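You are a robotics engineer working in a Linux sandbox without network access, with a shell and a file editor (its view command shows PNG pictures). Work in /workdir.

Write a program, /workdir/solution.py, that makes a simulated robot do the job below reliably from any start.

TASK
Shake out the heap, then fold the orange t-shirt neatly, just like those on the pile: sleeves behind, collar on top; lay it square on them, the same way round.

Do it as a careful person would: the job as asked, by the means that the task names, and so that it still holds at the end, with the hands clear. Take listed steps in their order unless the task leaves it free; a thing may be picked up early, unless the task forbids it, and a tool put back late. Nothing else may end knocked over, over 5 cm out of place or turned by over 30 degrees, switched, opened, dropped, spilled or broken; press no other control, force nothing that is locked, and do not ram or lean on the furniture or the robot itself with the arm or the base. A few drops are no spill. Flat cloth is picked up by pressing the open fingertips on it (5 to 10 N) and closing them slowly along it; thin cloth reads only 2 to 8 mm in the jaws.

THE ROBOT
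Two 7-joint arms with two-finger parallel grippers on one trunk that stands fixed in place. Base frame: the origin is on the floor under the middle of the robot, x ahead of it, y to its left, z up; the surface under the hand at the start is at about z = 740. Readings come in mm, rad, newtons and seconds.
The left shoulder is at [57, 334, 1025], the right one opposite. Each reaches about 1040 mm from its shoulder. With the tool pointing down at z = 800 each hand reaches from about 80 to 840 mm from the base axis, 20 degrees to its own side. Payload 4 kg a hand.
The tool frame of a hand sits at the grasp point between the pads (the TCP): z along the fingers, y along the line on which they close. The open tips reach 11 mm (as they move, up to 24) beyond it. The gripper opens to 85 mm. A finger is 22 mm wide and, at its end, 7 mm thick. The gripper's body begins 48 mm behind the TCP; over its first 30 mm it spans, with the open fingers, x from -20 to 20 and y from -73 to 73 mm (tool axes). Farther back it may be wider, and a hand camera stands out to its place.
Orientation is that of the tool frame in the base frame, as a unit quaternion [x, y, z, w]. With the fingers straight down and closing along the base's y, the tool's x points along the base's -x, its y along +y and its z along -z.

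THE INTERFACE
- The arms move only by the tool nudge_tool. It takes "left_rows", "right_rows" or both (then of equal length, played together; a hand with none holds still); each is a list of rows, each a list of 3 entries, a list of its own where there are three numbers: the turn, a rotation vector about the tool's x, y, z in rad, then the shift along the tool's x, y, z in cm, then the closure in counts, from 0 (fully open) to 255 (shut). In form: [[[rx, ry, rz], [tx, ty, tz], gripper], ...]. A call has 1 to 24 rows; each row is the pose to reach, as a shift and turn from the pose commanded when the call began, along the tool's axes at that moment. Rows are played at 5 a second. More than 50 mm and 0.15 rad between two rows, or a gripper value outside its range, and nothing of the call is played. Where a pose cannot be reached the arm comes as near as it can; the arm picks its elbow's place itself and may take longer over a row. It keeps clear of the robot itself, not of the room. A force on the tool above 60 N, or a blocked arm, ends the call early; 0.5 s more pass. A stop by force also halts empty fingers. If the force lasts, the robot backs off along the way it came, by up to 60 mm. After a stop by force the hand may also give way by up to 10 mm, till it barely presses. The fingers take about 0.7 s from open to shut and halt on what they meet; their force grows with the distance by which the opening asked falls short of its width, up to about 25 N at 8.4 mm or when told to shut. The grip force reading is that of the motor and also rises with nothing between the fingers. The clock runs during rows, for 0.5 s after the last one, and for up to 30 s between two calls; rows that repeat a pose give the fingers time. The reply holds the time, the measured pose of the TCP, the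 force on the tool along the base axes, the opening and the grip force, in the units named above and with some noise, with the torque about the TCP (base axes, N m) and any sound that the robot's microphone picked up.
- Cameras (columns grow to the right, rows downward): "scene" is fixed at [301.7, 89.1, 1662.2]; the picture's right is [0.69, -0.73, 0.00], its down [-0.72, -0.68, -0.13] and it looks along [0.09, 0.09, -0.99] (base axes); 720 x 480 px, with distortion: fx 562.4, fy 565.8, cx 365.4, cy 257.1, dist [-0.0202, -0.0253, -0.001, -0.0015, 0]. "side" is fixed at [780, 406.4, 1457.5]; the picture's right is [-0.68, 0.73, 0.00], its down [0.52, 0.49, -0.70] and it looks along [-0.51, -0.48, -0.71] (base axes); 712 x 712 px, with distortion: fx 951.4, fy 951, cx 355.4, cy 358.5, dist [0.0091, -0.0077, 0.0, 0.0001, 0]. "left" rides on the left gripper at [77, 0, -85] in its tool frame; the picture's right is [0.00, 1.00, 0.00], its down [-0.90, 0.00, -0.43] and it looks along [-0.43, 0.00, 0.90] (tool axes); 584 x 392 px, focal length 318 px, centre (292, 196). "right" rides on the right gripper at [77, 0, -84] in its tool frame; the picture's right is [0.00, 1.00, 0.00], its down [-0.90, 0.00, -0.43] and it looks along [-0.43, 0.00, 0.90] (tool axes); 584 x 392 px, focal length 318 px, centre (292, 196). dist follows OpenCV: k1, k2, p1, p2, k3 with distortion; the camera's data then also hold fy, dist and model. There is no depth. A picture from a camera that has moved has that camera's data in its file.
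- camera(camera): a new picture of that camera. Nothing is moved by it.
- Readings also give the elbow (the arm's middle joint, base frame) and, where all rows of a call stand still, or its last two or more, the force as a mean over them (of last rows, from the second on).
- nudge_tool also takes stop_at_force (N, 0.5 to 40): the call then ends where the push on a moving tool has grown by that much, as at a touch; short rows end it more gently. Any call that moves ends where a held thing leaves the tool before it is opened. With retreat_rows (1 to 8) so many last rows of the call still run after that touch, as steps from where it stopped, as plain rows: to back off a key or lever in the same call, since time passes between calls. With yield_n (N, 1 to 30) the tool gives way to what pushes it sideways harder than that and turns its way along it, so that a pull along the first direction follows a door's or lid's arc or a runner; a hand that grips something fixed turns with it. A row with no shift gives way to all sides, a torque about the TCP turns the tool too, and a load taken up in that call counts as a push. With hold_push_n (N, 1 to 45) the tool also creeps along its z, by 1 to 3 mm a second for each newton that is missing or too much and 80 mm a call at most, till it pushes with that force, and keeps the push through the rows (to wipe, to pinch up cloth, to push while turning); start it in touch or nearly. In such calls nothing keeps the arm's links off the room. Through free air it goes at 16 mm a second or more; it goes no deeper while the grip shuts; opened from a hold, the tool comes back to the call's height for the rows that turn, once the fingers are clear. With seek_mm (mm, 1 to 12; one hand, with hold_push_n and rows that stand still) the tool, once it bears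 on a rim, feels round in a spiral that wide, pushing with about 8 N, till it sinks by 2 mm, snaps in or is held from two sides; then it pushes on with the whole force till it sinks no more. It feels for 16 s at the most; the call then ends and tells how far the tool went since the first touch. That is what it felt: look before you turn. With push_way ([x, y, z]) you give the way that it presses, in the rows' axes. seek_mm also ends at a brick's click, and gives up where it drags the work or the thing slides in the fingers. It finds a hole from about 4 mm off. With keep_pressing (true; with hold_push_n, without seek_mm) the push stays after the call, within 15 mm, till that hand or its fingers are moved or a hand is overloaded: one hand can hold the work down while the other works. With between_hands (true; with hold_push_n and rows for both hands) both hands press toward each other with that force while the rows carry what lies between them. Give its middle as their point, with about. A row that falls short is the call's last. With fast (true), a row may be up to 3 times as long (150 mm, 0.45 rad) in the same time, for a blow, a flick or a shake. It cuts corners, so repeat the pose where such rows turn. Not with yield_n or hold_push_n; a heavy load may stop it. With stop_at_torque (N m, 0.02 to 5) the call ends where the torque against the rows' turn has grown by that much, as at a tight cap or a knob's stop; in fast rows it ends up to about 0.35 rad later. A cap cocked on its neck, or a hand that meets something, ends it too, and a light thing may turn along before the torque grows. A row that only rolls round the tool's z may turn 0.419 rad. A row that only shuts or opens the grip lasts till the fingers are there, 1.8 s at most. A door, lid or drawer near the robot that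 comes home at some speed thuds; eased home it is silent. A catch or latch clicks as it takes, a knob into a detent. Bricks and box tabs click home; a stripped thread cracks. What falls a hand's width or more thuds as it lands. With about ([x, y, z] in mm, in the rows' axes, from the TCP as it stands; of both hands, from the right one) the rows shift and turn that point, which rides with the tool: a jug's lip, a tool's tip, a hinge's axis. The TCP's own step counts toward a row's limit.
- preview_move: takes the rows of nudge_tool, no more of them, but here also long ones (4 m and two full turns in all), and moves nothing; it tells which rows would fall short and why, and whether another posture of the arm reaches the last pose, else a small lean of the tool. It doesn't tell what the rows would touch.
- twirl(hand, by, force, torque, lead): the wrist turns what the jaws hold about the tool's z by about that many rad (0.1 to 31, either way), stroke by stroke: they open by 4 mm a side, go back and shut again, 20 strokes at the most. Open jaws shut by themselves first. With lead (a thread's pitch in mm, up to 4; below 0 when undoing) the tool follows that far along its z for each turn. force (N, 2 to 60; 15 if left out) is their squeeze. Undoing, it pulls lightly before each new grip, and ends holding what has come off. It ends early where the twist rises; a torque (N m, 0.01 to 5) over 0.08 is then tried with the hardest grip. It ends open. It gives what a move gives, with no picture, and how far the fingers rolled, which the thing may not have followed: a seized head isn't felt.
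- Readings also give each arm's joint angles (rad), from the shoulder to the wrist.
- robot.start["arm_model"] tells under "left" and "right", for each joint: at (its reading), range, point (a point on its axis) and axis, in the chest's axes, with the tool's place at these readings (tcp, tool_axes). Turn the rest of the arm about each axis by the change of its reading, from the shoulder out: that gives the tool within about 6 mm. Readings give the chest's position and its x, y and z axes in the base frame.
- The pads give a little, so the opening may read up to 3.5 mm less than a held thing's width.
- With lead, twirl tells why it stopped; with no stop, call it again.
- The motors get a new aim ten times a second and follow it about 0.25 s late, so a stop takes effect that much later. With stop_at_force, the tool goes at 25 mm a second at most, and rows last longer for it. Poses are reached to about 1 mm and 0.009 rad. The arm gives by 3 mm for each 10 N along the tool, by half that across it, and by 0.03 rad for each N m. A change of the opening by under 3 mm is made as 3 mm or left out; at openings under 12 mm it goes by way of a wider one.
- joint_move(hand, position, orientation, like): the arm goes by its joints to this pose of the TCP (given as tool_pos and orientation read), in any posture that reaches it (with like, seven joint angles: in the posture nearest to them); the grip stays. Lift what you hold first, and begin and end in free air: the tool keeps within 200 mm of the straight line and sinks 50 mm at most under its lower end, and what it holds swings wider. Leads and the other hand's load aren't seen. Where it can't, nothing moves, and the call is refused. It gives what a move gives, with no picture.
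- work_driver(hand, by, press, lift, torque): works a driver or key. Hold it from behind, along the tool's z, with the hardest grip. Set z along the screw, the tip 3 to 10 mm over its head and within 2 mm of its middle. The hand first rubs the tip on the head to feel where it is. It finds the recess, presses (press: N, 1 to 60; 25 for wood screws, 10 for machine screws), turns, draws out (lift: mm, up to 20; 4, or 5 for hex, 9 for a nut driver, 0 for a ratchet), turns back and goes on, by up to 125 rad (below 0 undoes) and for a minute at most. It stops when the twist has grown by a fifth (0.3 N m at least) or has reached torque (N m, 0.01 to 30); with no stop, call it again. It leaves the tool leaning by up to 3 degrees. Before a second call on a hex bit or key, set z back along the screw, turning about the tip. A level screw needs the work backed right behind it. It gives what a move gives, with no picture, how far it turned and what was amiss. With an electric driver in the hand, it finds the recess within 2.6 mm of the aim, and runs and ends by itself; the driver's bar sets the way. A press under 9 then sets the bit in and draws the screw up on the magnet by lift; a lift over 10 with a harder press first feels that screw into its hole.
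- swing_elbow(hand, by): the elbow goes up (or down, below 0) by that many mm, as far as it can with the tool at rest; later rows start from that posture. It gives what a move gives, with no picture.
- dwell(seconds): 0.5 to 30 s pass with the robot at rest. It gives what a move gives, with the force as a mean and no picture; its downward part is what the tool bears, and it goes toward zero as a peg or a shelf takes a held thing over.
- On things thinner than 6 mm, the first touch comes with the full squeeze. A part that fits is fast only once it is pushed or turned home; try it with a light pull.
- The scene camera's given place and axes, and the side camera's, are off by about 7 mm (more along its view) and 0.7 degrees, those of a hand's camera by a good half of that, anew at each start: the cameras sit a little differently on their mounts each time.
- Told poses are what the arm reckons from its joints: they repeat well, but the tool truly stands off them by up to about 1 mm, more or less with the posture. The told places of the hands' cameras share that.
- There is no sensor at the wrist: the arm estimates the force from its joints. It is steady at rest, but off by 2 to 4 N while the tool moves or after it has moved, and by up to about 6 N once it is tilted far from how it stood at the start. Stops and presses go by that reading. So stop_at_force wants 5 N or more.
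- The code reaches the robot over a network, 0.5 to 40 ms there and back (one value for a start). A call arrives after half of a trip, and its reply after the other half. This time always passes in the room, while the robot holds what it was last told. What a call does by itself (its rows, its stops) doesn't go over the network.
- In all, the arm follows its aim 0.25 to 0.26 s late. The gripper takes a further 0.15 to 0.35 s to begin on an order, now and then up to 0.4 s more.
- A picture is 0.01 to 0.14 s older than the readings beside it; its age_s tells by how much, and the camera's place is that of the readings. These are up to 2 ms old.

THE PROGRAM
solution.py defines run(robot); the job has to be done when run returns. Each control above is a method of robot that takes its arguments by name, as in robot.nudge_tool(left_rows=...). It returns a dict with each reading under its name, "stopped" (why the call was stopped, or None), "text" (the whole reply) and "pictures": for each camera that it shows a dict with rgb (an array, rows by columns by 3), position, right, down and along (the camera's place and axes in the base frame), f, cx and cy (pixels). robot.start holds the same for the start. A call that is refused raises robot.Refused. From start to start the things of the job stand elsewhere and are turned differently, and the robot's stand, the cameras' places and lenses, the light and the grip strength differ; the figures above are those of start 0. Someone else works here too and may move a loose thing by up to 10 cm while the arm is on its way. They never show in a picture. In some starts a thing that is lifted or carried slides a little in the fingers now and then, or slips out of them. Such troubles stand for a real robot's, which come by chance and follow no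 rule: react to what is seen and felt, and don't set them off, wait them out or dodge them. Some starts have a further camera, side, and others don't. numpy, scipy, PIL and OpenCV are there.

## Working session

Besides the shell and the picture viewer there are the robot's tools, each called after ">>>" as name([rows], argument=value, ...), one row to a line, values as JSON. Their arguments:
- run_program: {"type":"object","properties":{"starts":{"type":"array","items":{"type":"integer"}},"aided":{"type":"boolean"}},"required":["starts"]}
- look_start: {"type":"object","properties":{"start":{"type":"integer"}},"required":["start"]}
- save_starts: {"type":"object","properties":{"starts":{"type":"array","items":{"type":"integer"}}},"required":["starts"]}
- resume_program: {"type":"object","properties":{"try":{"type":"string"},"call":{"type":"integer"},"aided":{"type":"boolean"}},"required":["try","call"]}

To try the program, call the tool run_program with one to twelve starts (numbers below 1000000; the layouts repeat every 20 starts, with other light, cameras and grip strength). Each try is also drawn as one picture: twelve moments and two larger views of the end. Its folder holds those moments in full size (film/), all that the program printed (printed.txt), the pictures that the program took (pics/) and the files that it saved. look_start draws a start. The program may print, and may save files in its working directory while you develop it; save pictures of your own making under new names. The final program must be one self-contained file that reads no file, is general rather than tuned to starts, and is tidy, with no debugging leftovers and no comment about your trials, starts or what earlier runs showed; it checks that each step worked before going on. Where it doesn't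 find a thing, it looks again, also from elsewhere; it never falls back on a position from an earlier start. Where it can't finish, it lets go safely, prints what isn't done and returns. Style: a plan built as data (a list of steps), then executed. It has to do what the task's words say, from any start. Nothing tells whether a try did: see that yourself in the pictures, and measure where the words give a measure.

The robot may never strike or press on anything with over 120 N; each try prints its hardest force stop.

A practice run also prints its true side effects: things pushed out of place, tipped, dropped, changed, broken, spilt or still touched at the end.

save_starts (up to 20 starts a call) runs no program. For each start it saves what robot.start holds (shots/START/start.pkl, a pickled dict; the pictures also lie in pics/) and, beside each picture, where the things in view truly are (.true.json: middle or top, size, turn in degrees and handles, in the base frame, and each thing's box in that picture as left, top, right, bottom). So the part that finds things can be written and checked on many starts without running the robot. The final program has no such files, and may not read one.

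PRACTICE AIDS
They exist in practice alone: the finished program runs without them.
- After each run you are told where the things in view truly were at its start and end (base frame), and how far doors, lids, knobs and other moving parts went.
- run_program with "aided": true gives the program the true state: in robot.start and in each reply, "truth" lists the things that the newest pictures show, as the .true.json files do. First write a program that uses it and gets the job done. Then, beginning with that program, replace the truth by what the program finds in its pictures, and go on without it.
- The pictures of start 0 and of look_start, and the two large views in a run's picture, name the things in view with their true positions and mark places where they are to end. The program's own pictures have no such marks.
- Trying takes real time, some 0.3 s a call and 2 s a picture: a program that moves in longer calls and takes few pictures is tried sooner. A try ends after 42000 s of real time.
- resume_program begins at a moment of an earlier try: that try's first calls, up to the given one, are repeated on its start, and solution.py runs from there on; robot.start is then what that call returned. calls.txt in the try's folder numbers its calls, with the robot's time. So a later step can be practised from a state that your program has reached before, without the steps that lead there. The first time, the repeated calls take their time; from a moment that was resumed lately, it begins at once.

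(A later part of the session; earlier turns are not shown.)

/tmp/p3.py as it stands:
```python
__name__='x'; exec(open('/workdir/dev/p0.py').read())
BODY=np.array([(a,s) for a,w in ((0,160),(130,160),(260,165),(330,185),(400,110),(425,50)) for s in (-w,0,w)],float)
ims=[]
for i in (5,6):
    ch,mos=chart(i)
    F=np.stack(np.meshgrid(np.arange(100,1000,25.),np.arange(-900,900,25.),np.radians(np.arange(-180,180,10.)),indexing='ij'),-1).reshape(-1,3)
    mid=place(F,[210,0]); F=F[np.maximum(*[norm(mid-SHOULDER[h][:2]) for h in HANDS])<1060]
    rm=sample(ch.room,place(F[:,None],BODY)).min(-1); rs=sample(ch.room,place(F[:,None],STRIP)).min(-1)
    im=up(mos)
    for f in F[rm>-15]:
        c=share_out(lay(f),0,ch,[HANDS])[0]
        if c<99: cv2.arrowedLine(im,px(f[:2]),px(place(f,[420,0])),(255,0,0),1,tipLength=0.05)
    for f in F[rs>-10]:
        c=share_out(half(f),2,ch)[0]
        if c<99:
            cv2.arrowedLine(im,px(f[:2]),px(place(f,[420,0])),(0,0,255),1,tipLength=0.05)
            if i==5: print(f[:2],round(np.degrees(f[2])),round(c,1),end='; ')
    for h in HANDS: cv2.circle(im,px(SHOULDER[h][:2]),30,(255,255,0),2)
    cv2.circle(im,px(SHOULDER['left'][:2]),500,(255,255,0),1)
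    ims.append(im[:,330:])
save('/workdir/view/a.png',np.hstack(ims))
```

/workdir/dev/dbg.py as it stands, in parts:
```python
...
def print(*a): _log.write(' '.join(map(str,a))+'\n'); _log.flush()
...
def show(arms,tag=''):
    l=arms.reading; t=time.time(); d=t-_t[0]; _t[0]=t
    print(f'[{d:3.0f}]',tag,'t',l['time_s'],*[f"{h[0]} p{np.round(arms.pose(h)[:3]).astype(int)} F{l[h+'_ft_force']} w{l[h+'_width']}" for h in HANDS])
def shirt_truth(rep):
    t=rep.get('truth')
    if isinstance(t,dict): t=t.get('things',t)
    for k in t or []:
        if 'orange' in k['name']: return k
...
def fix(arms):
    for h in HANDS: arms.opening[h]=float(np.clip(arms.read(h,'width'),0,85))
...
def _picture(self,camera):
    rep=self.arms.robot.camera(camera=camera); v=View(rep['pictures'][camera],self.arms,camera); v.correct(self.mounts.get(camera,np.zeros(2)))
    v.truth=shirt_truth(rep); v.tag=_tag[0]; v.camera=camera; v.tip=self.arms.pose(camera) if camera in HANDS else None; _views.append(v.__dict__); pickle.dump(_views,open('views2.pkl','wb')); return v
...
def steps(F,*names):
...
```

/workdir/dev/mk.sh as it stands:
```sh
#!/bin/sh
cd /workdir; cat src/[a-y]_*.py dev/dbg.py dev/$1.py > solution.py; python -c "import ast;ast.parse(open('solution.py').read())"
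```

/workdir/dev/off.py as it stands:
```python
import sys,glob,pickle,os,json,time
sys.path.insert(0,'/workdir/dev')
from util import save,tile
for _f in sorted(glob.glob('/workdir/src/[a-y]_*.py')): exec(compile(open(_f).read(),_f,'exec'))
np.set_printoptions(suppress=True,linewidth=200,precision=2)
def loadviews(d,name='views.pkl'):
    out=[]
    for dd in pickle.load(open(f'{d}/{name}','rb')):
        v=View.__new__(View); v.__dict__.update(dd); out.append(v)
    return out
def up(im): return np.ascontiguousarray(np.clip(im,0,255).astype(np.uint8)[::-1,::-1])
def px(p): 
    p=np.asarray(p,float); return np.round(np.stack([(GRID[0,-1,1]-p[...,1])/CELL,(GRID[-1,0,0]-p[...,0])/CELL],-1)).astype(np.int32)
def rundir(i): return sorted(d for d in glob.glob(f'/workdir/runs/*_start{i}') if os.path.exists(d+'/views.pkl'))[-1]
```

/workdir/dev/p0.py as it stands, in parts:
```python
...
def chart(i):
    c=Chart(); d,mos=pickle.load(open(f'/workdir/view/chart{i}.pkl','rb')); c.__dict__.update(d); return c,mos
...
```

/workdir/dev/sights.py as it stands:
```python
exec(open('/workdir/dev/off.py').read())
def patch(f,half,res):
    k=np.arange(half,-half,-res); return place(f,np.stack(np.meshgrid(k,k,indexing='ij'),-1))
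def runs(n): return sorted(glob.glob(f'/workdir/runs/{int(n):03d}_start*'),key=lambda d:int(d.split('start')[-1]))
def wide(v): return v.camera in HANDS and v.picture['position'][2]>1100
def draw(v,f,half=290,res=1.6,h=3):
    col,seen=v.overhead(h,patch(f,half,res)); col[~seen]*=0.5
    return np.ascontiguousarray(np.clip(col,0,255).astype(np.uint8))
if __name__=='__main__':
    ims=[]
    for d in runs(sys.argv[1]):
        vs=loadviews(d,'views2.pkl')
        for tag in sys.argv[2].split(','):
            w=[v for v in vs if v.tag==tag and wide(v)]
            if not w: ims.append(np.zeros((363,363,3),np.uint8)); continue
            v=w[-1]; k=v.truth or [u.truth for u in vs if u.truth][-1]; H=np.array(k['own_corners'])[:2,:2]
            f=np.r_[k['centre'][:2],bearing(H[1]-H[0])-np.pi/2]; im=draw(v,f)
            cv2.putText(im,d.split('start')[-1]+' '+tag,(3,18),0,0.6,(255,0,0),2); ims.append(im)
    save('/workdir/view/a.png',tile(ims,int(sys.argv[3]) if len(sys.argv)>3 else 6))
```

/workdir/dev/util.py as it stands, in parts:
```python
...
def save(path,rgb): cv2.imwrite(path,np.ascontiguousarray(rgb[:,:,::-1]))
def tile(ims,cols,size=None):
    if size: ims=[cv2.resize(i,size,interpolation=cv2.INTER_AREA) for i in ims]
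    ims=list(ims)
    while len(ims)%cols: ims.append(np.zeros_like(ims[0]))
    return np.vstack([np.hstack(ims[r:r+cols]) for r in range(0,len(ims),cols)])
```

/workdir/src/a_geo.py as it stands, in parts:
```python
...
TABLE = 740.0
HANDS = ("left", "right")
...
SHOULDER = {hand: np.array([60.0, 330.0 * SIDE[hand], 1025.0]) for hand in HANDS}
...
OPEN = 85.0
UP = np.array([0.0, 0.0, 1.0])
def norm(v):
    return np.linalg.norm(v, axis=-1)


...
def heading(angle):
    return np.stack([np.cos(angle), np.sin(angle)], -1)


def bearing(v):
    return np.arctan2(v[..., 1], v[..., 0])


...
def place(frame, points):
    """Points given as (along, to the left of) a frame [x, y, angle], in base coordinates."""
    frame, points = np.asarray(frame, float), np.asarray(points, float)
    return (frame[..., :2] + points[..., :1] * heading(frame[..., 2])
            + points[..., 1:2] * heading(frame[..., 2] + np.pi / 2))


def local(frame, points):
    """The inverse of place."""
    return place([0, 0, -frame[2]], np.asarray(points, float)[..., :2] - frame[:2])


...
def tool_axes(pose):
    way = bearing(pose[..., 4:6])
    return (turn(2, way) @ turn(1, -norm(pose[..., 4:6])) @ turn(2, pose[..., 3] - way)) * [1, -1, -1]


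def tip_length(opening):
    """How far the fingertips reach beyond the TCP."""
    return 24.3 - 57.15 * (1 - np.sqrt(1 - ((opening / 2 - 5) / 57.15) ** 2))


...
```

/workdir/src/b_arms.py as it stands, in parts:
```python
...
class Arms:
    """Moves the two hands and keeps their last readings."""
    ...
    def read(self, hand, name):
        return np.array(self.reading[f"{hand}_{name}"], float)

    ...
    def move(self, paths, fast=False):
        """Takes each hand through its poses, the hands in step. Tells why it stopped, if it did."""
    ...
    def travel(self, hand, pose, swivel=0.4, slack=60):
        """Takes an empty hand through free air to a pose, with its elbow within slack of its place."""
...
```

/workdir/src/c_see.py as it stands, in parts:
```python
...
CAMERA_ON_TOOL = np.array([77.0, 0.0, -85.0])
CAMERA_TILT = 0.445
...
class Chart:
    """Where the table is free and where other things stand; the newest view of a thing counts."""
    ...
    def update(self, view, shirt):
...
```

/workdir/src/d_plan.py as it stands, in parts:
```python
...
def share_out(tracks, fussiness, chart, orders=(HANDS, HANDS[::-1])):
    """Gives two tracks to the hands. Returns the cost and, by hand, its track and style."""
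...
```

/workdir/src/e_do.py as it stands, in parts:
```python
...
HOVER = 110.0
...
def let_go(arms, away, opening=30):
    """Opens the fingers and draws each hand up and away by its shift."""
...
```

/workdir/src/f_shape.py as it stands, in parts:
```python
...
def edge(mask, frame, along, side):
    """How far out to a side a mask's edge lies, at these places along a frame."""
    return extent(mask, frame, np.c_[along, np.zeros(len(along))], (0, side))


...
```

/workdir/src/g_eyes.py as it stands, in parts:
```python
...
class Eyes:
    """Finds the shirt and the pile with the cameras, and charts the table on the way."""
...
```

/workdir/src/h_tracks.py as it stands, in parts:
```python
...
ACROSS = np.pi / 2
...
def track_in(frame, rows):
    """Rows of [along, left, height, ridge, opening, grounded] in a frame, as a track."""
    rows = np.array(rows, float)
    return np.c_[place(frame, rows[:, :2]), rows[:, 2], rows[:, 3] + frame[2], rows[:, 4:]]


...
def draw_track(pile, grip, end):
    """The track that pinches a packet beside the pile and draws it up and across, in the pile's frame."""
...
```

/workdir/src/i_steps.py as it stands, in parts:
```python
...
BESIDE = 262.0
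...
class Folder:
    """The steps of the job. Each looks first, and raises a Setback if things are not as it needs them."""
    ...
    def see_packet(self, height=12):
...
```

View /workdir/view/a.png

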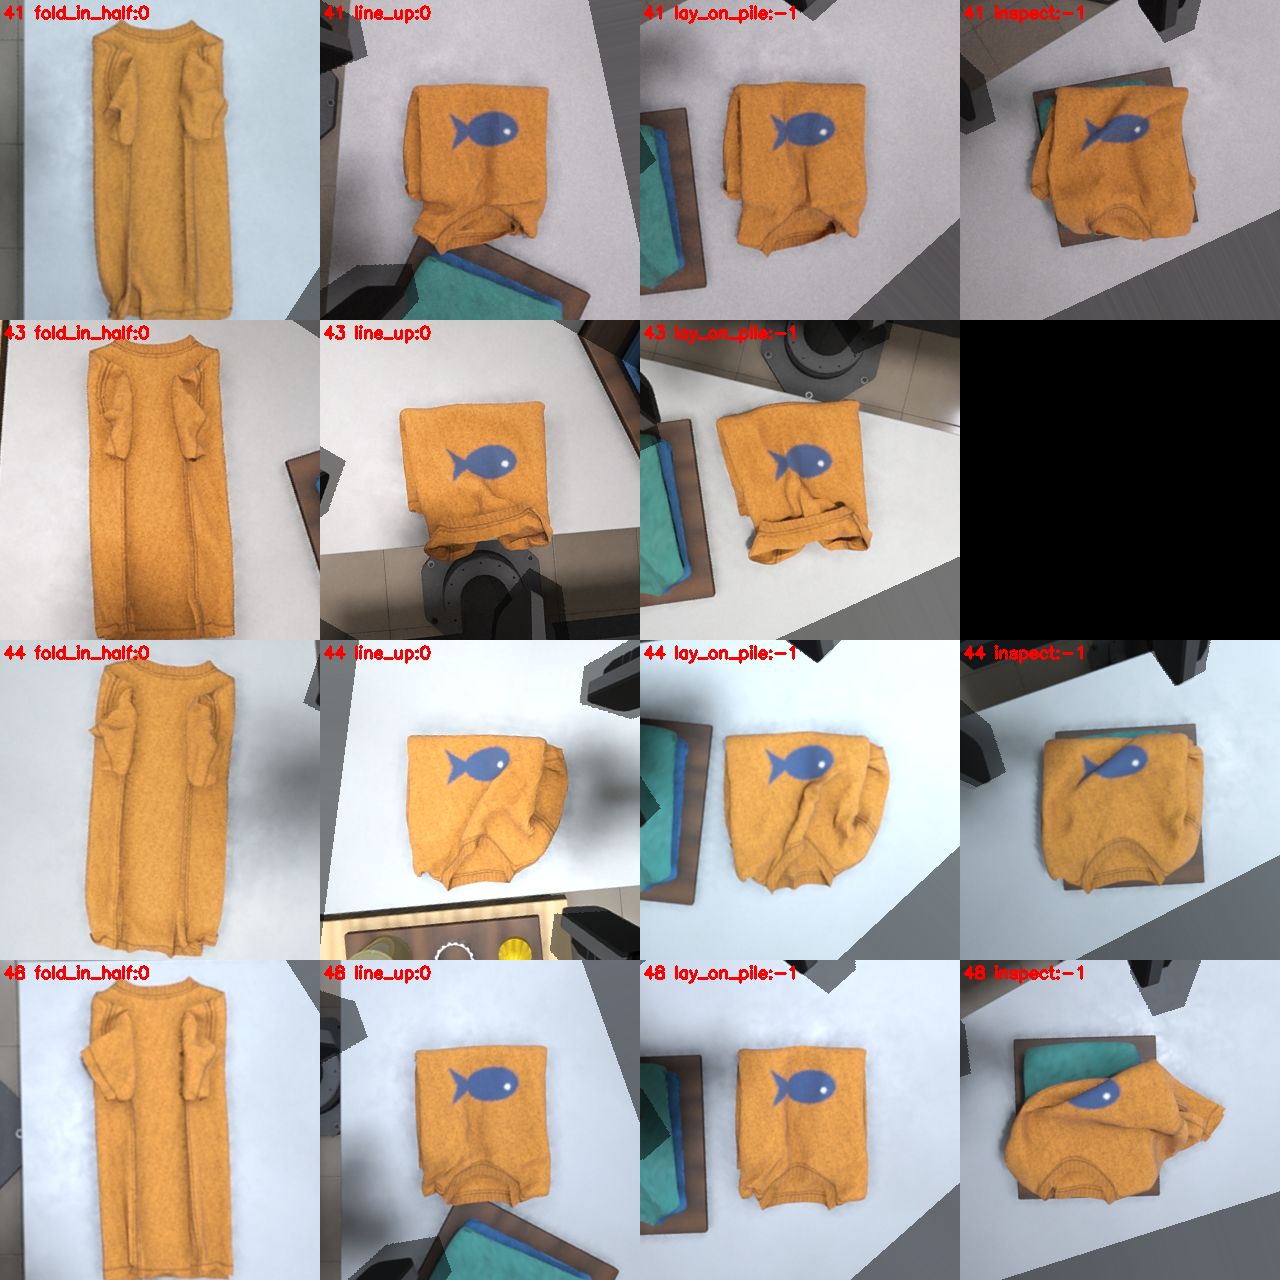

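```bash
cd /workdir && for s in 41 43 44 46 47 48; do echo "#### $s"; sed -n '/== fold_in_half/,$p' runs/027_start$s/log.txt | grep -E 'pinch|carry|press|==' | grep -v line_up | cut -c1-200 | sed -n '1,4p;$p' ; sed -n '/== lay_on_pile/,$p' runs/027_start$s/log.txt | grep -E 'pinch|carry|press' | cut -c1-200; done; tail -22 runs/027_start48/calls.txt | cut -c1-200
```

```text
#### 41
== fold_in_half
[ 17] press t 207.9 l p[701 235 745] F[-0.7, -1.8, 8.9] w38.9 r p[576 221 746] F[-1.4, 0.2, 5.6] w39.2
[ 39] pinch t 209.6 l p[701 236 745] F[-0.1, -0.8, 12.0] w5.1 r p[578 220 746] F[1.4, -0.9, 6.8] w6.5
[114] carry t 214.1 l p[ 755 -160  760] F[-1.5, -2.6, 2.2] w3.2 r p[ 632 -176  759] F[0.9, 2.0, -0.4] w4.3
== inspect
[ 15] press t 260.3 l p[ 378  429 1082] F[0.3, -1.1, 0.1] w85.3 r p[ 740 -155  747] F[-0.3, 1.2, 4.4] w51.3
[ 30] pinch t 262.0 l p[ 378  429 1082] F[0.3, -1.1, 0.2] w85.3 r p[ 739 -154  747] F[0.1, 3.0, 6.8] w5.7
[ 62] carry t 264.9 l p[ 378  429 1082] F[1.2, -0.8, 0.4] w85.3 r p[ 693 -424  806] F[0.2, 2.1, -0.3] w5.1
#### 43
== fold_in_half
[ 15] press t 174.8 l p[764 127 747] F[0.2, -0.1, 5.4] w38.8 r p[774   3 748] F[-1.3, -1.1, 5.7] w38.1
[ 39] pinch t 176.6 l p[763 125 747] F[0.0, -1.5, 6.2] w5.1 r p[774   4 748] F[-2.8, 0.1, 6.7] w3.7
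[ 90] carry t 181.3 l p[362  90 761] F[0.4, -0.8, 0.7] w4.8 r p[373 -34 761] F[-0.3, -0.2, 1.5] w3.1
== lay_on_pile
#### 44
== fold_in_half
[ 14] press t 213.0 l p[553 -78 744] F[-1.0, 1.6, 7.2] w38.1 r p[432 -54 746] F[1.0, -0.3, 8.1] w38.4
[ 28] pinch t 214.7 l p[554 -77 744] F[0.5, 1.0, 5.2] w4.1 r p[431 -55 746] F[0.2, 1.4, 9.2] w3.1
[ 86] carry t 219.3 l p[616 321 757] F[-0.3, 0.0, 0.8] w3.7 r p[492 338 759] F[2.7, -0.7, 3.8] w2.0
== inspect
[ 11] press t 291.5 l p[ 377  428 1081] F[-0.7, 0.7, -0.5] w84.7 r p[ 533 -113  749] F[-0.8, 1.8, 8.8] w50.7
[ 29] pinch t 293.6 l p[ 377  428 1081] F[-0.8, 0.7, -0.2] w84.7 r p[ 533 -114  749] F[1.3, 2.3, 9.6] w6.5
[ 41] carry t 296.7 l p[ 378  428 1081] F[-0.8, 0.9, 0.2] w84.7 r p[ 465 -376  809] F[1.9, -0.8, -0.6] w6.1
#### 46
== fold_in_half
[ 15] press t 174.0 l p[ 690 -313  751] F[3.3, 3.0, 1.9] w38.0 r p[ 777 -402  744] F[-1.1, 0.6, 4.4] w38.4
[ 17] pinch t 175.1 l p[ 691 -313  751] F[2.7, 2.1, -0.3] w2.7 r p[ 776 -401  744] F[-0.2, 0.3, 5.3] w3.6
[108] carry t 180.4 l p[ 408 -598  763] F[3.2, 4.4, -0.9] w2.7 r p[ 494 -689  761] F[-0.1, 0.7, 3.1] w3.6
== inspect
[ 24] press t 219.0 l p[ 385  429 1081] F[1.3, -1.7, -0.6] w84.8 r p[ 473 -617  748] F[-1.4, 2.2, 12.5] w52.1
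[ 35] pinch t 221.2 l p[ 385  429 1081] F[1.1, -1.2, -1.1] w84.8 r p[ 468 -620  743] F[-1.9, 1.0, 10.7] w24.8
[ 61] carry t 224.1 l p[ 385  429 1081] F[1.4, -1.0, -2.2] w84.8 r p[ 286 -810  807] F[0.1, 2.1, 2.1] w6.3
#### 47
== fold_in_half
[ 13] press t 176.8 l p[ 680 -341  751] F[1.1, 0.2, 4.3] w38.1 r p[ 686 -464  746] F[-0.8, -0.8, 4.6] w38.9
[ 22] pinch t 178.1 l p[ 679 -342  751] F[2.4, -1.4, 6.6] w1.9 r p[ 685 -464  746] F[0.4, -0.2, 5.3] w1.9
[ 81] carry t 182.9 l p[ 278 -351  758] F[0.4, -1.8, 1.6] w1.9 r p[ 282 -477  763] F[-0.9, -1.8, -0.9] w1.9
== inspect
[ 14] press t 249.6 l p[ 380  430 1079] F[1.1, -1.2, -0.7] w85.1 r p[ 356 -562  747] F[-1.8, 2.2, 11.2] w52.2
[ 21] pinch t 251.4 l p[ 380  430 1079] F[1.7, -1.3, 0.6] w85.1 r p[ 356 -565  745] F[-0.6, 0.7, 13.3] w25.5
[ 46] carry t 254.3 l p[ 381  430 1079] F[2.1, -2.2, -0.1] w85.1 r p[ 359 -832  807] F[-1.5, 1.9, 4.4] w8.5
#### 48
== fold_in_half
[ 17] press t 200.9 l p[481 127 746] F[1.1, -3.4, 7.1] w38.4 r p[606 127 744] F[-0.7, 1.7, 5.5] w37.9
[ 37] pinch t 202.6 l p[482 126 747] F[0.6, -0.6, 9.7] w4.0 r p[605 125 744] F[-1.0, -0.1, 8.2] w4.0
[ 97] carry t 207.1 l p[ 482 -274  761] F[0.5, -1.2, 1.9] w3.6 r p[ 606 -275  757] F[-0.1, 2.3, 1.2] w3.6
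== inspect
[ 16] press t 241.3 l p[ 379  430 1079] F[1.6, -0.3, -0.3] w85.2 r p[ 646 -281  748] F[-1.0, 2.2, 8.4] w51.1
[ 41] pinch t 243.3 l p[ 379  430 1079] F[1.4, -0.3, 0.3] w85.2 r p[ 646 -283  749] F[-0.2, 2.4, 14.9] w5.5
[ 58] carry t 246.3 l p[ 379  430 1079] F[0.9, -1.1, 0.6] w85.2 r p[ 525 -526  804] F[1.6, 2.5, 0.8] w4.3
97 220.2 s nudge_tool
98 221.1 s nudge_tool
99 222.6 s nudge_tool
100 226.4 s nudge_tool
101 228.8 s nudge_tool
102 230.6 s nudge_tool
103 230.6 s camera
104 232.5 s nudge_tool
105 232.6 s camera
106 234.5 s nudge_tool
107 234.5 s camera
108 236.6 s nudge_tool
109 238.5 s joint_move
110 239.6 s nudge_tool
111 239.6 s camera
112 241.3 s nudge_tool
113 243.3 s nudge_tool
114 246.3 s nudge_tool
115 248.5 s nudge_tool
116 250.3 s nudge_tool
117 250.3 s camera
118 251.0 s camera
```

View /workdir/runs/027_start48/film.png

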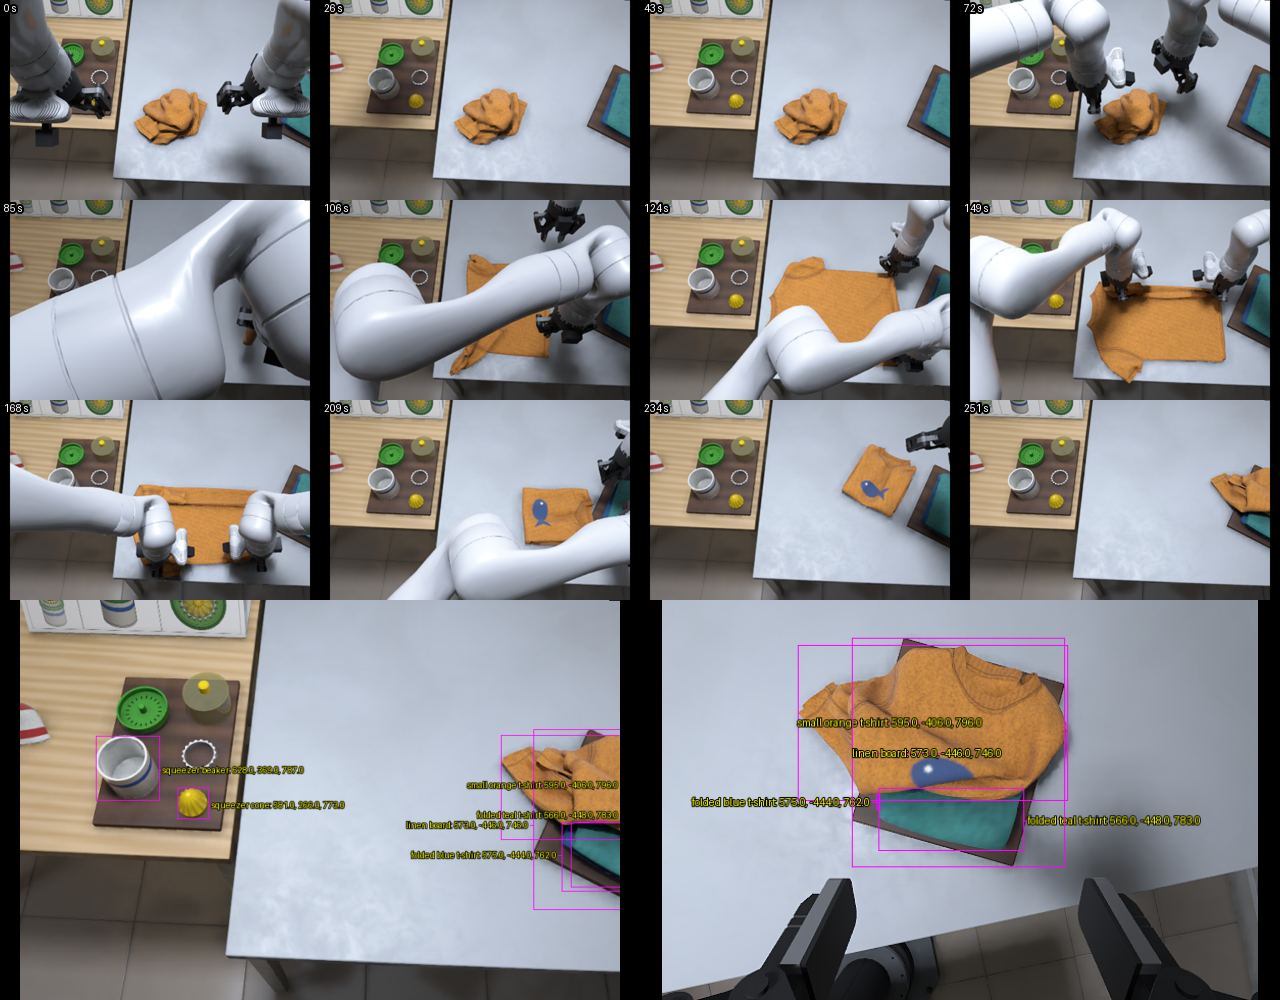

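```bash
cd /workdir && for s in 40 41 44 47 48; do stat -c '%y %n' runs/027_start$s/log.txt; done; python dev/stages.py 27 fold_side:0,fold_in_half:0,line_up:0,inspect:-1 230 4 46,47,40; cat dev/layouts.py | head -30
```

```text
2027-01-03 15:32:42.758903382 +0000 runs/027_start40/log.txt
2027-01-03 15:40:48.974923890 +0000 runs/027_start41/log.txt
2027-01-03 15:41:32.146925711 +0000 runs/027_start44/log.txt
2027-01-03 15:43:38.470931039 +0000 runs/027_start47/log.txt
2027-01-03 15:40:24.638922863 +0000 runs/027_start48/log.txt
import sys; sys.path.insert(0,'/workdir/dev')
from util import *
def things(i):
    T={}
    for f in glob.glob(f'/workdir/shots/{i}/pics/*.true.json'):
        for t in json.load(open(f))['things']: T[t['name']]=t
    return T
if __name__=='__main__':
  for i in range(20):
    T=things(i)
    sb=T.get('squeezer board'); lf=T.get('citrus squeezer leaflet')
    if not sb: print(i,'none',list(T)); continue
    a=np.radians(sb['yaw']); u=np.array([np.cos(a),np.sin(a)]); v=np.array([-u[1],u[0]])
    o=np.array(sb['centre'][:2])+u*160-v*315
    f=lambda p: np.round([(np.array(p[:2])-o)@u,(np.array(p[:2])-o)@v]).astype(int)
    s=T['small orange t-shirt']; pl=T.get('folded teal t-shirt')
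    d=np.array(s['own_corners'][3])-s['own_corners'][2]
    print(i,'yaw',sb['yaw']+90,'corner',o.round(),'L',f([57,334]),'R',f([57,-334]),'heap',f(s['centre']),round(np.degrees(np.arctan2(d[:2]@v,d[:2]@u))),'pile',(f(pl['centre']),pl['yaw']-sb['yaw']) if pl else None,'leaf',f(lf['centre']) if lf else None)
```

View /workdir/view/a.png

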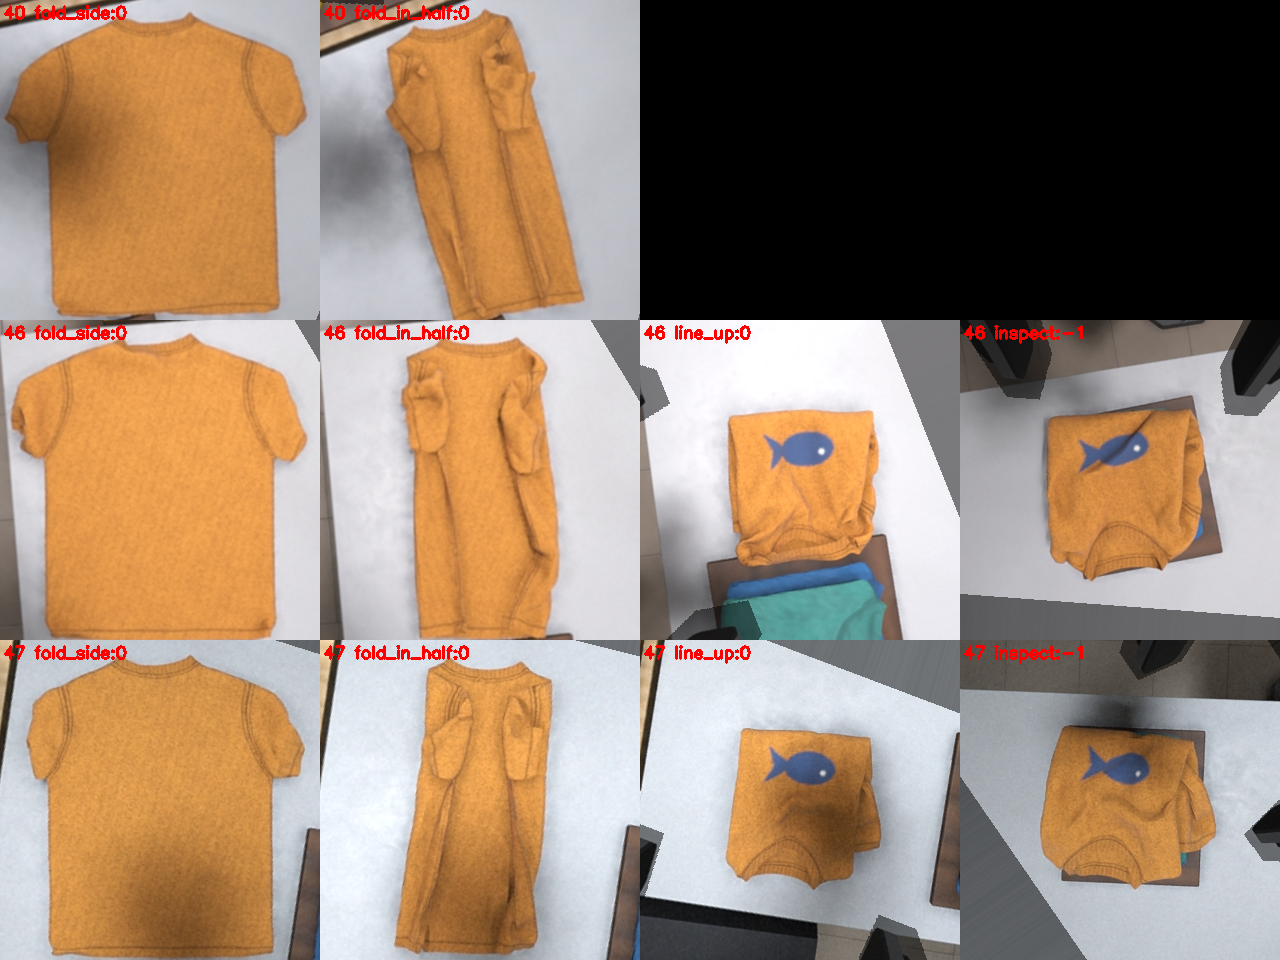

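```bash
cd /workdir && cat dev/p3.py; cat > dev/p4.py <<'EOF'
exec(open('/workdir/dev/off.py').read())
class Ch: pass
for i in range(20):
    d=pickle.load(open(f'/workdir/view/chart{i}.pkl','rb'))
    if i==0: print(type(d), [type(x) for x in d] if isinstance(d,tuple) else d.keys())
    break
EOF
python dev/p4.py
```

```text
__name__='x'; exec(open('/workdir/dev/p0.py').read())
P=pickle.load(open('/workdir/view/piles.pkl','rb'))
P.update({5:np.array([60,-860,-0.5]),6:np.array([365,-734,-0.66]),10:np.array([498,-463,-0.03]),12:np.array([421,-41,0.17]),18:np.array([720,140,0.65])})
for i in map(int,sys.argv[1:]):
    ch,mos=chart(i); t=time.time()
    W=work_places(ch,HANDS,P[i])
    pickle.dump(W,open(f'/workdir/view/W{i}.pkl','wb'))
    if not W: print(i,'none',f'{time.time()-t:.0f}s'); continue
    c,f=W[0]; hc,job=share_out(half_tracks(f,2),4,ch)
    print(i,f'{time.time()-t:.0f}s',len(W),round(c,2),f[:2],round(np.degrees(f[2])),'room',round(sample(ch.room,place(f,FOOTPRINT)).min()),'lay',round(share_out(lay_tracks(f,145,HEM_LAY),0,ch,[HANDS])[0],2),'half',round(hc,2),[j[1] for j in job.values()],'sides',[round(side_cost(f,g,ch),2) for g in (1,-1)],'turn',round(np.degrees(wrap(P[i][2]-f[2]-np.pi))),flush=True)
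<class 'tuple'> [<class 'dict'>, <class 'numpy.ndarray'>]
```

```bash
cd /workdir && cat dev/p0.py | head -30; cat > dev/p4.py <<'EOF'
__name__='x'; exec(open('/workdir/dev/p0.py').read())
P=pickle.load(open('/workdir/view/piles.pkl','rb'))
P.update({5:np.array([60,-860,-0.5]),6:np.array([365,-734,-0.66]),10:np.array([498,-463,-0.03]),12:np.array([421,-41,0.17]),18:np.array([720,140,0.65])})
ims=[]
for i in range(20):
    ch,mos=chart(i); p=P[i]
    res=[]
    for sp in (60,85):
        tr=[draw_track(p,(a,BESIDE-82),(a,-85)) for a in (sp,-sp)]
        res.append(round(share_out(tr,4,ch)[0],1))
    tr=[track_in(p,[[-100,s*70,60,ACROSS,0,0],[0,s*70,200,ACROSS,0,0],[80,s*70,280,ACROSS,0,0]]) for s in (1,-1)]
    print(i,p[:2].round(),round(np.degrees(p[2])),'two-hand draw',res,'fold-edge',round(share_out(tr,1,ch)[0],1),'dist L',round(norm(p[:2]-SHOULDER['left'][:2])),flush=True)
    im=np.where((ch.room>0)[...,None],230,np.where((ch.to_things<0)[...,None],np.array([200,80,80]),90)).astype(np.uint8)
    im=up(im)
    cv2.polylines(im,[px(place(p,[(-110,-94),(110,-94),(140,0),(110,94),(-110,94)]))],True,(0,120,120),4)
    for h in HANDS: cv2.circle(im,tuple(px(SHOULDER[h][:2])),20,(0,0,255),-1)
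    W=pickle.load(open(f'/workdir/view/W{i}.pkl','rb'))
    if W: cv2.polylines(im,[px(place(W[0][1],[(0,-159),(400,-159),(450,0),(400,159),(0,159)]))],True,(255,140,0),4)
    im=np.ascontiguousarray(im[80:800,300:1300]); cv2.putText(im,str(i),(10,70),0,2.5,(255,0,0),5)
    ims.append(cv2.resize(im,None,fx=0.25,fy=0.25,interpolation=cv2.INTER_AREA))
save('/workdir/view/a.png',tile(ims,5))
EOF
python dev/p4.py
```

```text
exec(open('/workdir/dev/off.py').read())
def chart(i):
    c=Chart(); d,mos=pickle.load(open(f'/workdir/view/chart{i}.pkl','rb')); c.__dict__.update(d); return c,mos
def track(frame,rows):
    r=np.array(rows,float); return np.c_[place(frame,r[:,:2]),r[:,2],r[:,3]+frame[2],r[:,4:]]
def side(f,g): return [track(f,[[a,g*s0,0,0,36,1],[a,g*(s0+s1)/2,45,0,0,0],[a,g*s1,10,0,0,0]]) for a,s0,s1 in ((20,148,58),(330,168,38))]
def half(f): return [track(f,[[400,s,0,np.pi/2,40,1],[200,s,160,np.pi/2,0,0],[0,s,25,np.pi/2,0,0]]) for s in (62,-62)]
def lay(f): return [track(f,[[a,s,z,np.pi/2,0,0] for a,z in ((430,430),(200,140),(12,14))]) for s in (145,-145)]
FLAT=np.array([(a,s) for a,w in ((0,160),(130,160),(260,170),(300,215),(350,215),(400,110),(425,50)) for s in (-w,0,w)],float)
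STRIP=np.array([(a,s) for a in (0,140,280,425) for s in (-95,0,95)],float)
if __name__=='__main__':
  i=int(sys.argv[1]); ch,mos=chart(i)
  F=np.stack(np.meshgrid(np.arange(100,1000,40.),np.arange(-900,900,40.),np.radians(np.arange(-180,180,15.)),indexing='ij'),-1).reshape(-1,3)
  def ok(shape,m):
    P=place(F[:,None],shape); mid=place(F,[210,0])
    return (sample(ch.room,P).min(-1)>m)&(np.maximum(*[norm(mid-SHOULDER[h][:2]) for h in HANDS])<1060)
  A=F[ok(FLAT,0)]; B=F[ok(STRIP,5)]
  print(len(A),len(B)); t=time.time()
  for f in A[::max(1,len(A)//10)]: share_out(side(f,1),1,ch)
  print((time.time()-t)/10)
0 [ 459. -331.] 9 two-hand draw [np.float64(1.3), np.float64(1.5)] fold-edge 2.2 dist L 772
1 [ 720. -333.] 347 two-hand draw [np.float64(3.4), np.float64(2.2)] fold-edge 2.2 dist L 936
2 [ 688. -221.] 337 two-hand draw [np.float64(3.3), np.float64(2.3)] fold-edge 2.3 dist L 836
3 [ 547. -296.] 22 two-hand draw [np.float64(1.5), np.float64(1.5)] fold-edge 2.1 dist L 793
4 [ 488. -270.] 346 two-hand draw [np.float64(1.5), np.float64(1.6)] fold-edge 2.7 dist L 737
5 [  60. -860.] -29 two-hand draw [100.0, 100.0] fold-edge 100.0 dist L 1190
6 [ 365. -734.] -38 two-hand draw [100.0, 100.0] fold-edge 100.0 dist L 1107
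7 [ 362. -743.] 1 two-hand draw [100.0, 100.0] fold-edge 100.0 dist L 1115
8 [ 568. -444.] 333 two-hand draw [np.float64(1.5), np.float64(0.9)] fold-edge 2.2 dist L 926
9 [ 571. -855.] 17 two-hand draw [100.0, 100.0] fold-edge 100.0 dist L 1290
10 [ 498. -463.] -2 two-hand draw [np.float64(1.7), np.float64(1.4)] fold-edge 2.1 dist L 906
11 [ 377. -398.] 342 two-hand draw [np.float64(1.4), np.float64(1.4)] fold-edge 3.6 dist L 794
12 [421. -41.] 10 two-hand draw [np.float64(1.5), np.float64(1.4)] fold-edge 3.0 dist L 518
13 [ 474. -480.] 9 two-hand draw [np.float64(2.7), np.float64(2.2)] fold-edge 2.1 dist L 910
14 [ 527. -824.] 340 two-hand draw [100.0, 100.0] fold-edge 100.0 dist L 1244
15 [ 207. -687.] 305 two-hand draw [100.0, 100.0] fold-edge 100.0 dist L 1028
16 [ 603. -396.] 12 two-hand draw [np.float64(2.2), np.float64(1.5)] fold-edge 2.3 dist L 906
17 [ 299. -739.] 312 two-hand draw [100.0, 100.0] fold-edge 100.0 dist L 1095
18 [720. 140.] 37 two-hand draw [np.float64(1.2), np.float64(0.8)] fold-edge 0.6 dist L 687
19 [ 550. -363.] 7 two-hand draw [np.float64(1.1), np.float64(1.2)] fold-edge 2.1 dist L 848
```

View /workdir/view/a.png

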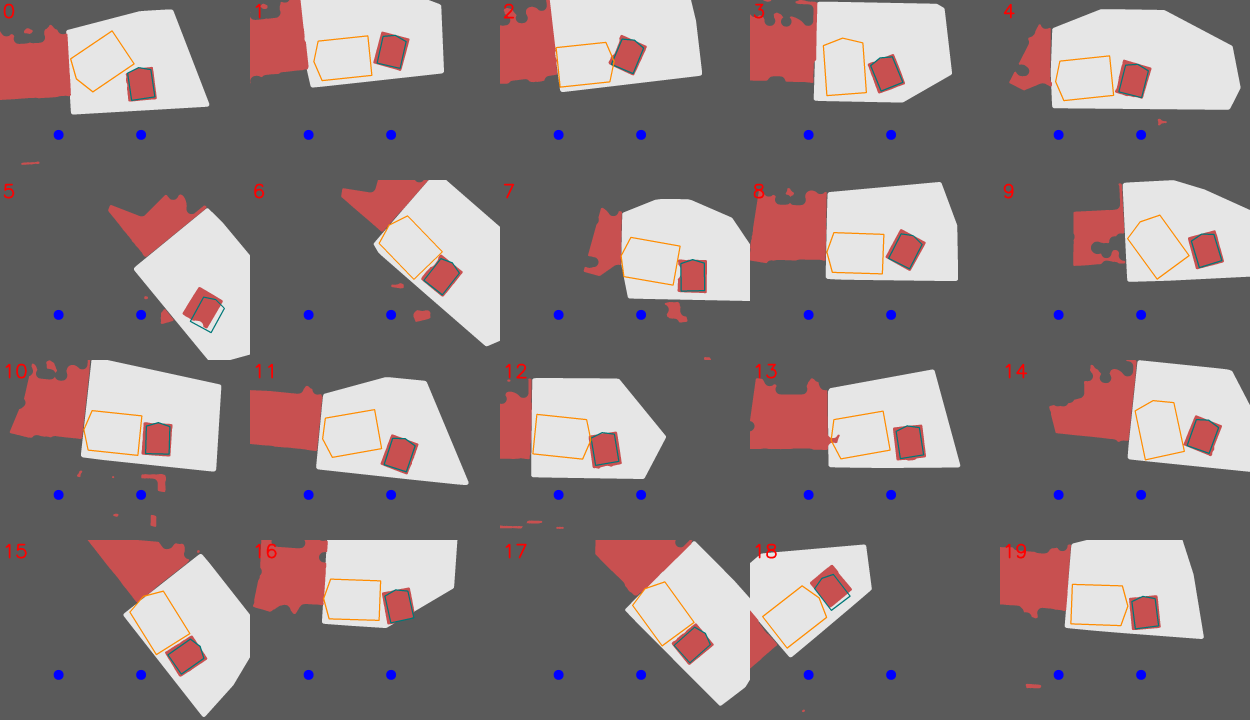

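```bash
cd /workdir && cat >> dev/dbg.py <<'EOF'
import os,glob,re
def number(): return max(int(os.path.basename(d)[:3]) for d in glob.glob('/workdir/runs/[0-9]*'))
def restore(robot,run):
    F=Folder.__new__(Folder); F.arms=Arms(robot); fix(F.arms)
    E=F.eyes=Eyes.__new__(Eyes); E.arms=F.arms; F.chart=E.chart=Chart(); E.chart.update=lambda *a:None
    F.chart.room,F.chart.to_things,F.pile,F.frame=pickle.load(open(f'/workdir/runs/{run}/state.pkl','rb'))
    E.mounts={h:np.zeros(2) for h in HANDS}
    for l in open(f'/workdir/runs/{run}/log.txt'):
        if l.startswith('mount'): E.mounts[l.split()[1]]=np.array(re.findall(r'-?[\d.]+',l),float)
    k=shirt_truth(robot.camera(camera='scene')) or shirt_truth(robot.start)
    E.places={'pile':F.pile[:2]}
    if k: E.places['shirt']=np.array(k['centre'][:2])
    E.shirt=None; F.places={}; F.open_sides=[]
    return F
def watch_pose(eye,target):
    d=np.array(target,float)-eye; way=bearing(d); lean=np.arctan2(norm(d[:2]),-d[2])+CAMERA_TILT
    pose=np.r_[eye,way,lean*heading(way),OPEN]; pose[:3]+=tool_axes(pose)@(UP*tip_length(OPEN)-CAMERA_ON_TOOL); return pose
_shots=[0]
def shot(arms,cam,tag=''):
    im=arms.robot.camera(camera=cam)['pictures'][cam]['rgb']; im=np.ascontiguousarray(im[...,::-1]); cv2.putText(im,tag,(100,50),0,0.6,(0,0,255),2)
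    cv2.imwrite(f'shot{_shots[0]:02d}.png',im); _shots[0]+=1; show(arms,tag)
EOF
cat > dev/y1.py <<'EOF'
def run(robot):
    F=restore(robot,'027_start48'); A=F.arms; print(os.getcwd(),number())
    F.eyes.places['shirt']=np.array([683.,-213]); _tag[0]='before'
    sight=F.see_packet(); P=F.pile; side=1
    half=np.median(edge(sight.mask,F.frame,np.arange(-20,21,10.0),-side))
    a0=-15; e=local(P,place(F.frame,(a0,-half)))
    A.travel('left',watch_pose(np.r_[place(P,(-290,e[1])),TABLE+175],np.r_[place(P,(0,e[1]-20)),TABLE+20]),slack=400)
    w,tilt,out=56,0.2,12
    left=heading(P[2]+ACROSS)
    def pose(l,h,t,o,a=e[0]): return np.r_[place(P,(a,l)),TABLE+h,P[2],t*left,o]
    c=e[1]-out+w/2
    h0=(w/2+7)*np.sin(tilt)-1.5
    A.travel('right',pose(c,HOVER,tilt,w))
    A.move({'right':[pose(c,h0+r,tilt,w) for r in (30,14,3,0,0)]}); shot(A,'left','pressed')
    for o in (42,28,14):
        A.move({'right':[pose(c,(o/2+7)*np.sin(tilt)-1,tilt,o)]*2}); shot(A,'left',f'w{o}')
    A.move({'right':[pose(c,3,tilt,0)]*3}); shot(A,'left','shut')
    T=draw_track(P,(e[0],c),(a0,-(half-9)))
    rows=[np.r_[r[:2],TABLE+r[2],P[2],0,0,0] for r in T[1:]]
    for part in (rows[:2],rows[2:4],rows[4:6],rows[6:8],rows[8:]):
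        A.move({'right':part}); shot(A,'left','draw')
    let_go(A,{'right':-20*left},30); shot(A,'left','let go')
    F.eyes.places['shirt']=P[:2]; steps(F,'inspect')
EOF
cat > dev/shots.py <<'EOF'
import sys,glob,cv2,numpy as np
sys.path.insert(0,'/workdir/dev'); from util import save,tile
d=glob.glob(f'/workdir/runs/{int(sys.argv[1]):03d}_*')[0]
x0,y0,x1,y1=map(int,sys.argv[2].split(',')) if len(sys.argv)>2 else (92,30,492,300)
ims=[cv2.imread(f)[y0:y1,x0:x1,::-1] for f in sorted(glob.glob(d+'/shot*.png'))]
save('/workdir/view/a.png',tile(ims,int(sys.argv[3]) if len(sys.argv)>3 else 3))
EOF
dev/mk.sh y1
```

```text
(no output)
```

>>> resume_program(try="027_start48", call=107, aided=true)

```text
start 48: the program ran to its end; ended at 272 s after 30 calls; force stops 0; side effects: none; picture: runs/028_start48/film.png
truly, at the start (base frame, mm): small orange t-shirt middle [539.0, 15.0, 772.0], its own corners (two of the hem, then the upper outer ends) [[617.0, 3.0, 741.0], [545.0, 11.0, 741.0], [511.0, 122.0, 741.0], [577.0, -71.0, 741.0]], the middle of its top edge [461.0, 55.0, 745.0], 21% lying open; squeezer cone middle [581.0, 266.0, 773.0], turned -91.0 degrees; squeezer beaker middle [628.0, 369.0, 787.0], turned -91.0 degrees; pip ring middle [668.0, 264.0, 759.0], turned -91.0 degrees; folded teal t-shirt middle [566.0, -448.0, 783.0], turned -118.0 degrees; folded blue t-shirt middle [575.0, -444.0, 762.0], turned -120.0 degrees
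truly, at the end (base frame, mm): small orange t-shirt middle [544.0, -460.0, 805.0], its own corners (two of the hem, then the upper outer ends) [[630.0, -447.0, 803.0], [582.0, -533.0, 804.0], [548.0, -544.0, 808.0], [587.0, -441.0, 809.0]], the middle of its top edge [651.0, -511.0, 795.0], 31% lying open; folded teal t-shirt middle [566.0, -448.0, 783.0], turned -118.0 degrees; folded blue t-shirt middle [575.0, -444.0, 762.0], turned -120.0 degrees; linen board middle [573.0, -446.0, 746.0], turned -119.0 degrees; squeezer beaker middle [628.0, 369.0, 787.0], turned -91.0 degrees; squeezer cone middle [581.0, 266.0, 773.0], turned -91.0 degrees
```

```bash
cd /workdir && cat runs/028_start48/log.txt | cut -c1-260 && python dev/shots.py 28 && ls runs | tail -3
```

```text
/workdir/runs/028_start48 28
packet [ 683.8  -212.91    5.78] 4.636783 L [94. 92. 92. 91. 89. 92. 88.] R [86. 90. 92. 93. 93. 88. 92.] top [ 92. 107. 104. 114. 106.] fold [114. 114. 117. 114. 110.] collar 4.733838
   truth [[755, -207, 750], [712, -278, 749], [673, -284, 750], [713, -200, 755]] neck [776.0, -274.0, 742.0] open 0.29 top 776.0
[933] pressed t 248.5 l p[ 463 -211  834] F[3.1, -1.3, -1.0] w85.2 r p[ 633 -273  747] F[0.5, 1.4, 2.1] w56.4
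[ 11] w42 t 249.5 l p[ 463 -211  834] F[3.1, -1.3, -1.0] w85.2 r p[ 633 -272  745] F[0.0, 2.2, 4.4] w42.8
[ 19] w28 t 251.0 l p[ 463 -211  834] F[3.1, -1.3, -1.0] w85.2 r p[ 634 -272  746] F[0.2, 2.7, 7.5] w25.2
[ 15] w14 t 251.9 l p[ 463 -211  834] F[3.1, -1.3, -1.0] w85.2 r p[ 635 -271  746] F[0.8, 4.1, 13.2] w15.6
[ 36] shut t 253.6 l p[ 463 -211  834] F[3.0, -1.3, -1.0] w85.2 r p[ 634 -272  747] F[-1.1, 5.2, 16.4] w10.3
[ 26] draw t 255.0 l p[ 463 -211  833] F[2.7, -1.1, -1.3] w85.2 r p[ 596 -341  809] F[0.0, 1.6, 0.0] w10.0
[ 23] draw t 256.3 l p[ 463 -211  833] F[1.5, -0.7, -0.9] w85.2 r p[ 570 -406  885] F[-0.2, 1.5, 0.5] w10.0
[ 18] draw t 257.3 l p[ 463 -211  833] F[1.6, -0.8, -0.9] w85.2 r p[ 547 -450  889] F[-1.3, 1.4, -0.1] w10.0
[ 23] draw t 258.4 l p[ 463 -211  834] F[1.8, -0.5, -0.3] w85.2 r p[ 525 -495  842] F[0.2, 1.7, -0.4] w10.0
[ 21] draw t 259.2 l p[ 463 -211  834] F[1.1, -0.8, 1.0] w85.2 r p[ 513 -516  811] F[-0.6, 1.5, 1.0] w10.0
[ 36] let_go t 261.5 l p[ 463 -211  833] F[1.4, -1.2, 1.2] w85.2 r p[ 504 -534  921] F[-0.8, 1.3, 0.1] w30.0
[  1] let go t 261.5 l p[ 463 -211  833] F[1.4, -1.2, 1.2] w85.2 r p[ 504 -534  921] F[-0.8, 1.3, 0.1] w30.0
== inspect
packet [ 554.9  -461.87    5.83] 6.9465156 L [93. 94. 97. 97. 97. 98. 99.] R [95. 96. 95. 96. 99. 98. 95.] top [ 95. 105. 104. 109. 106.] fold [112. 111. 115. 114. 113.] collar 4.3764277
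   truth [[630, -447, 803], [582, -533, 804], [548, -544, 808], [587, -441, 809]] neck [651.0, -511.0, 795.0] open 0.31 top 835.0
on pile [ -2.82 -16.62] 1.4389227616201776
027_start47
027_start48
028_start48
```

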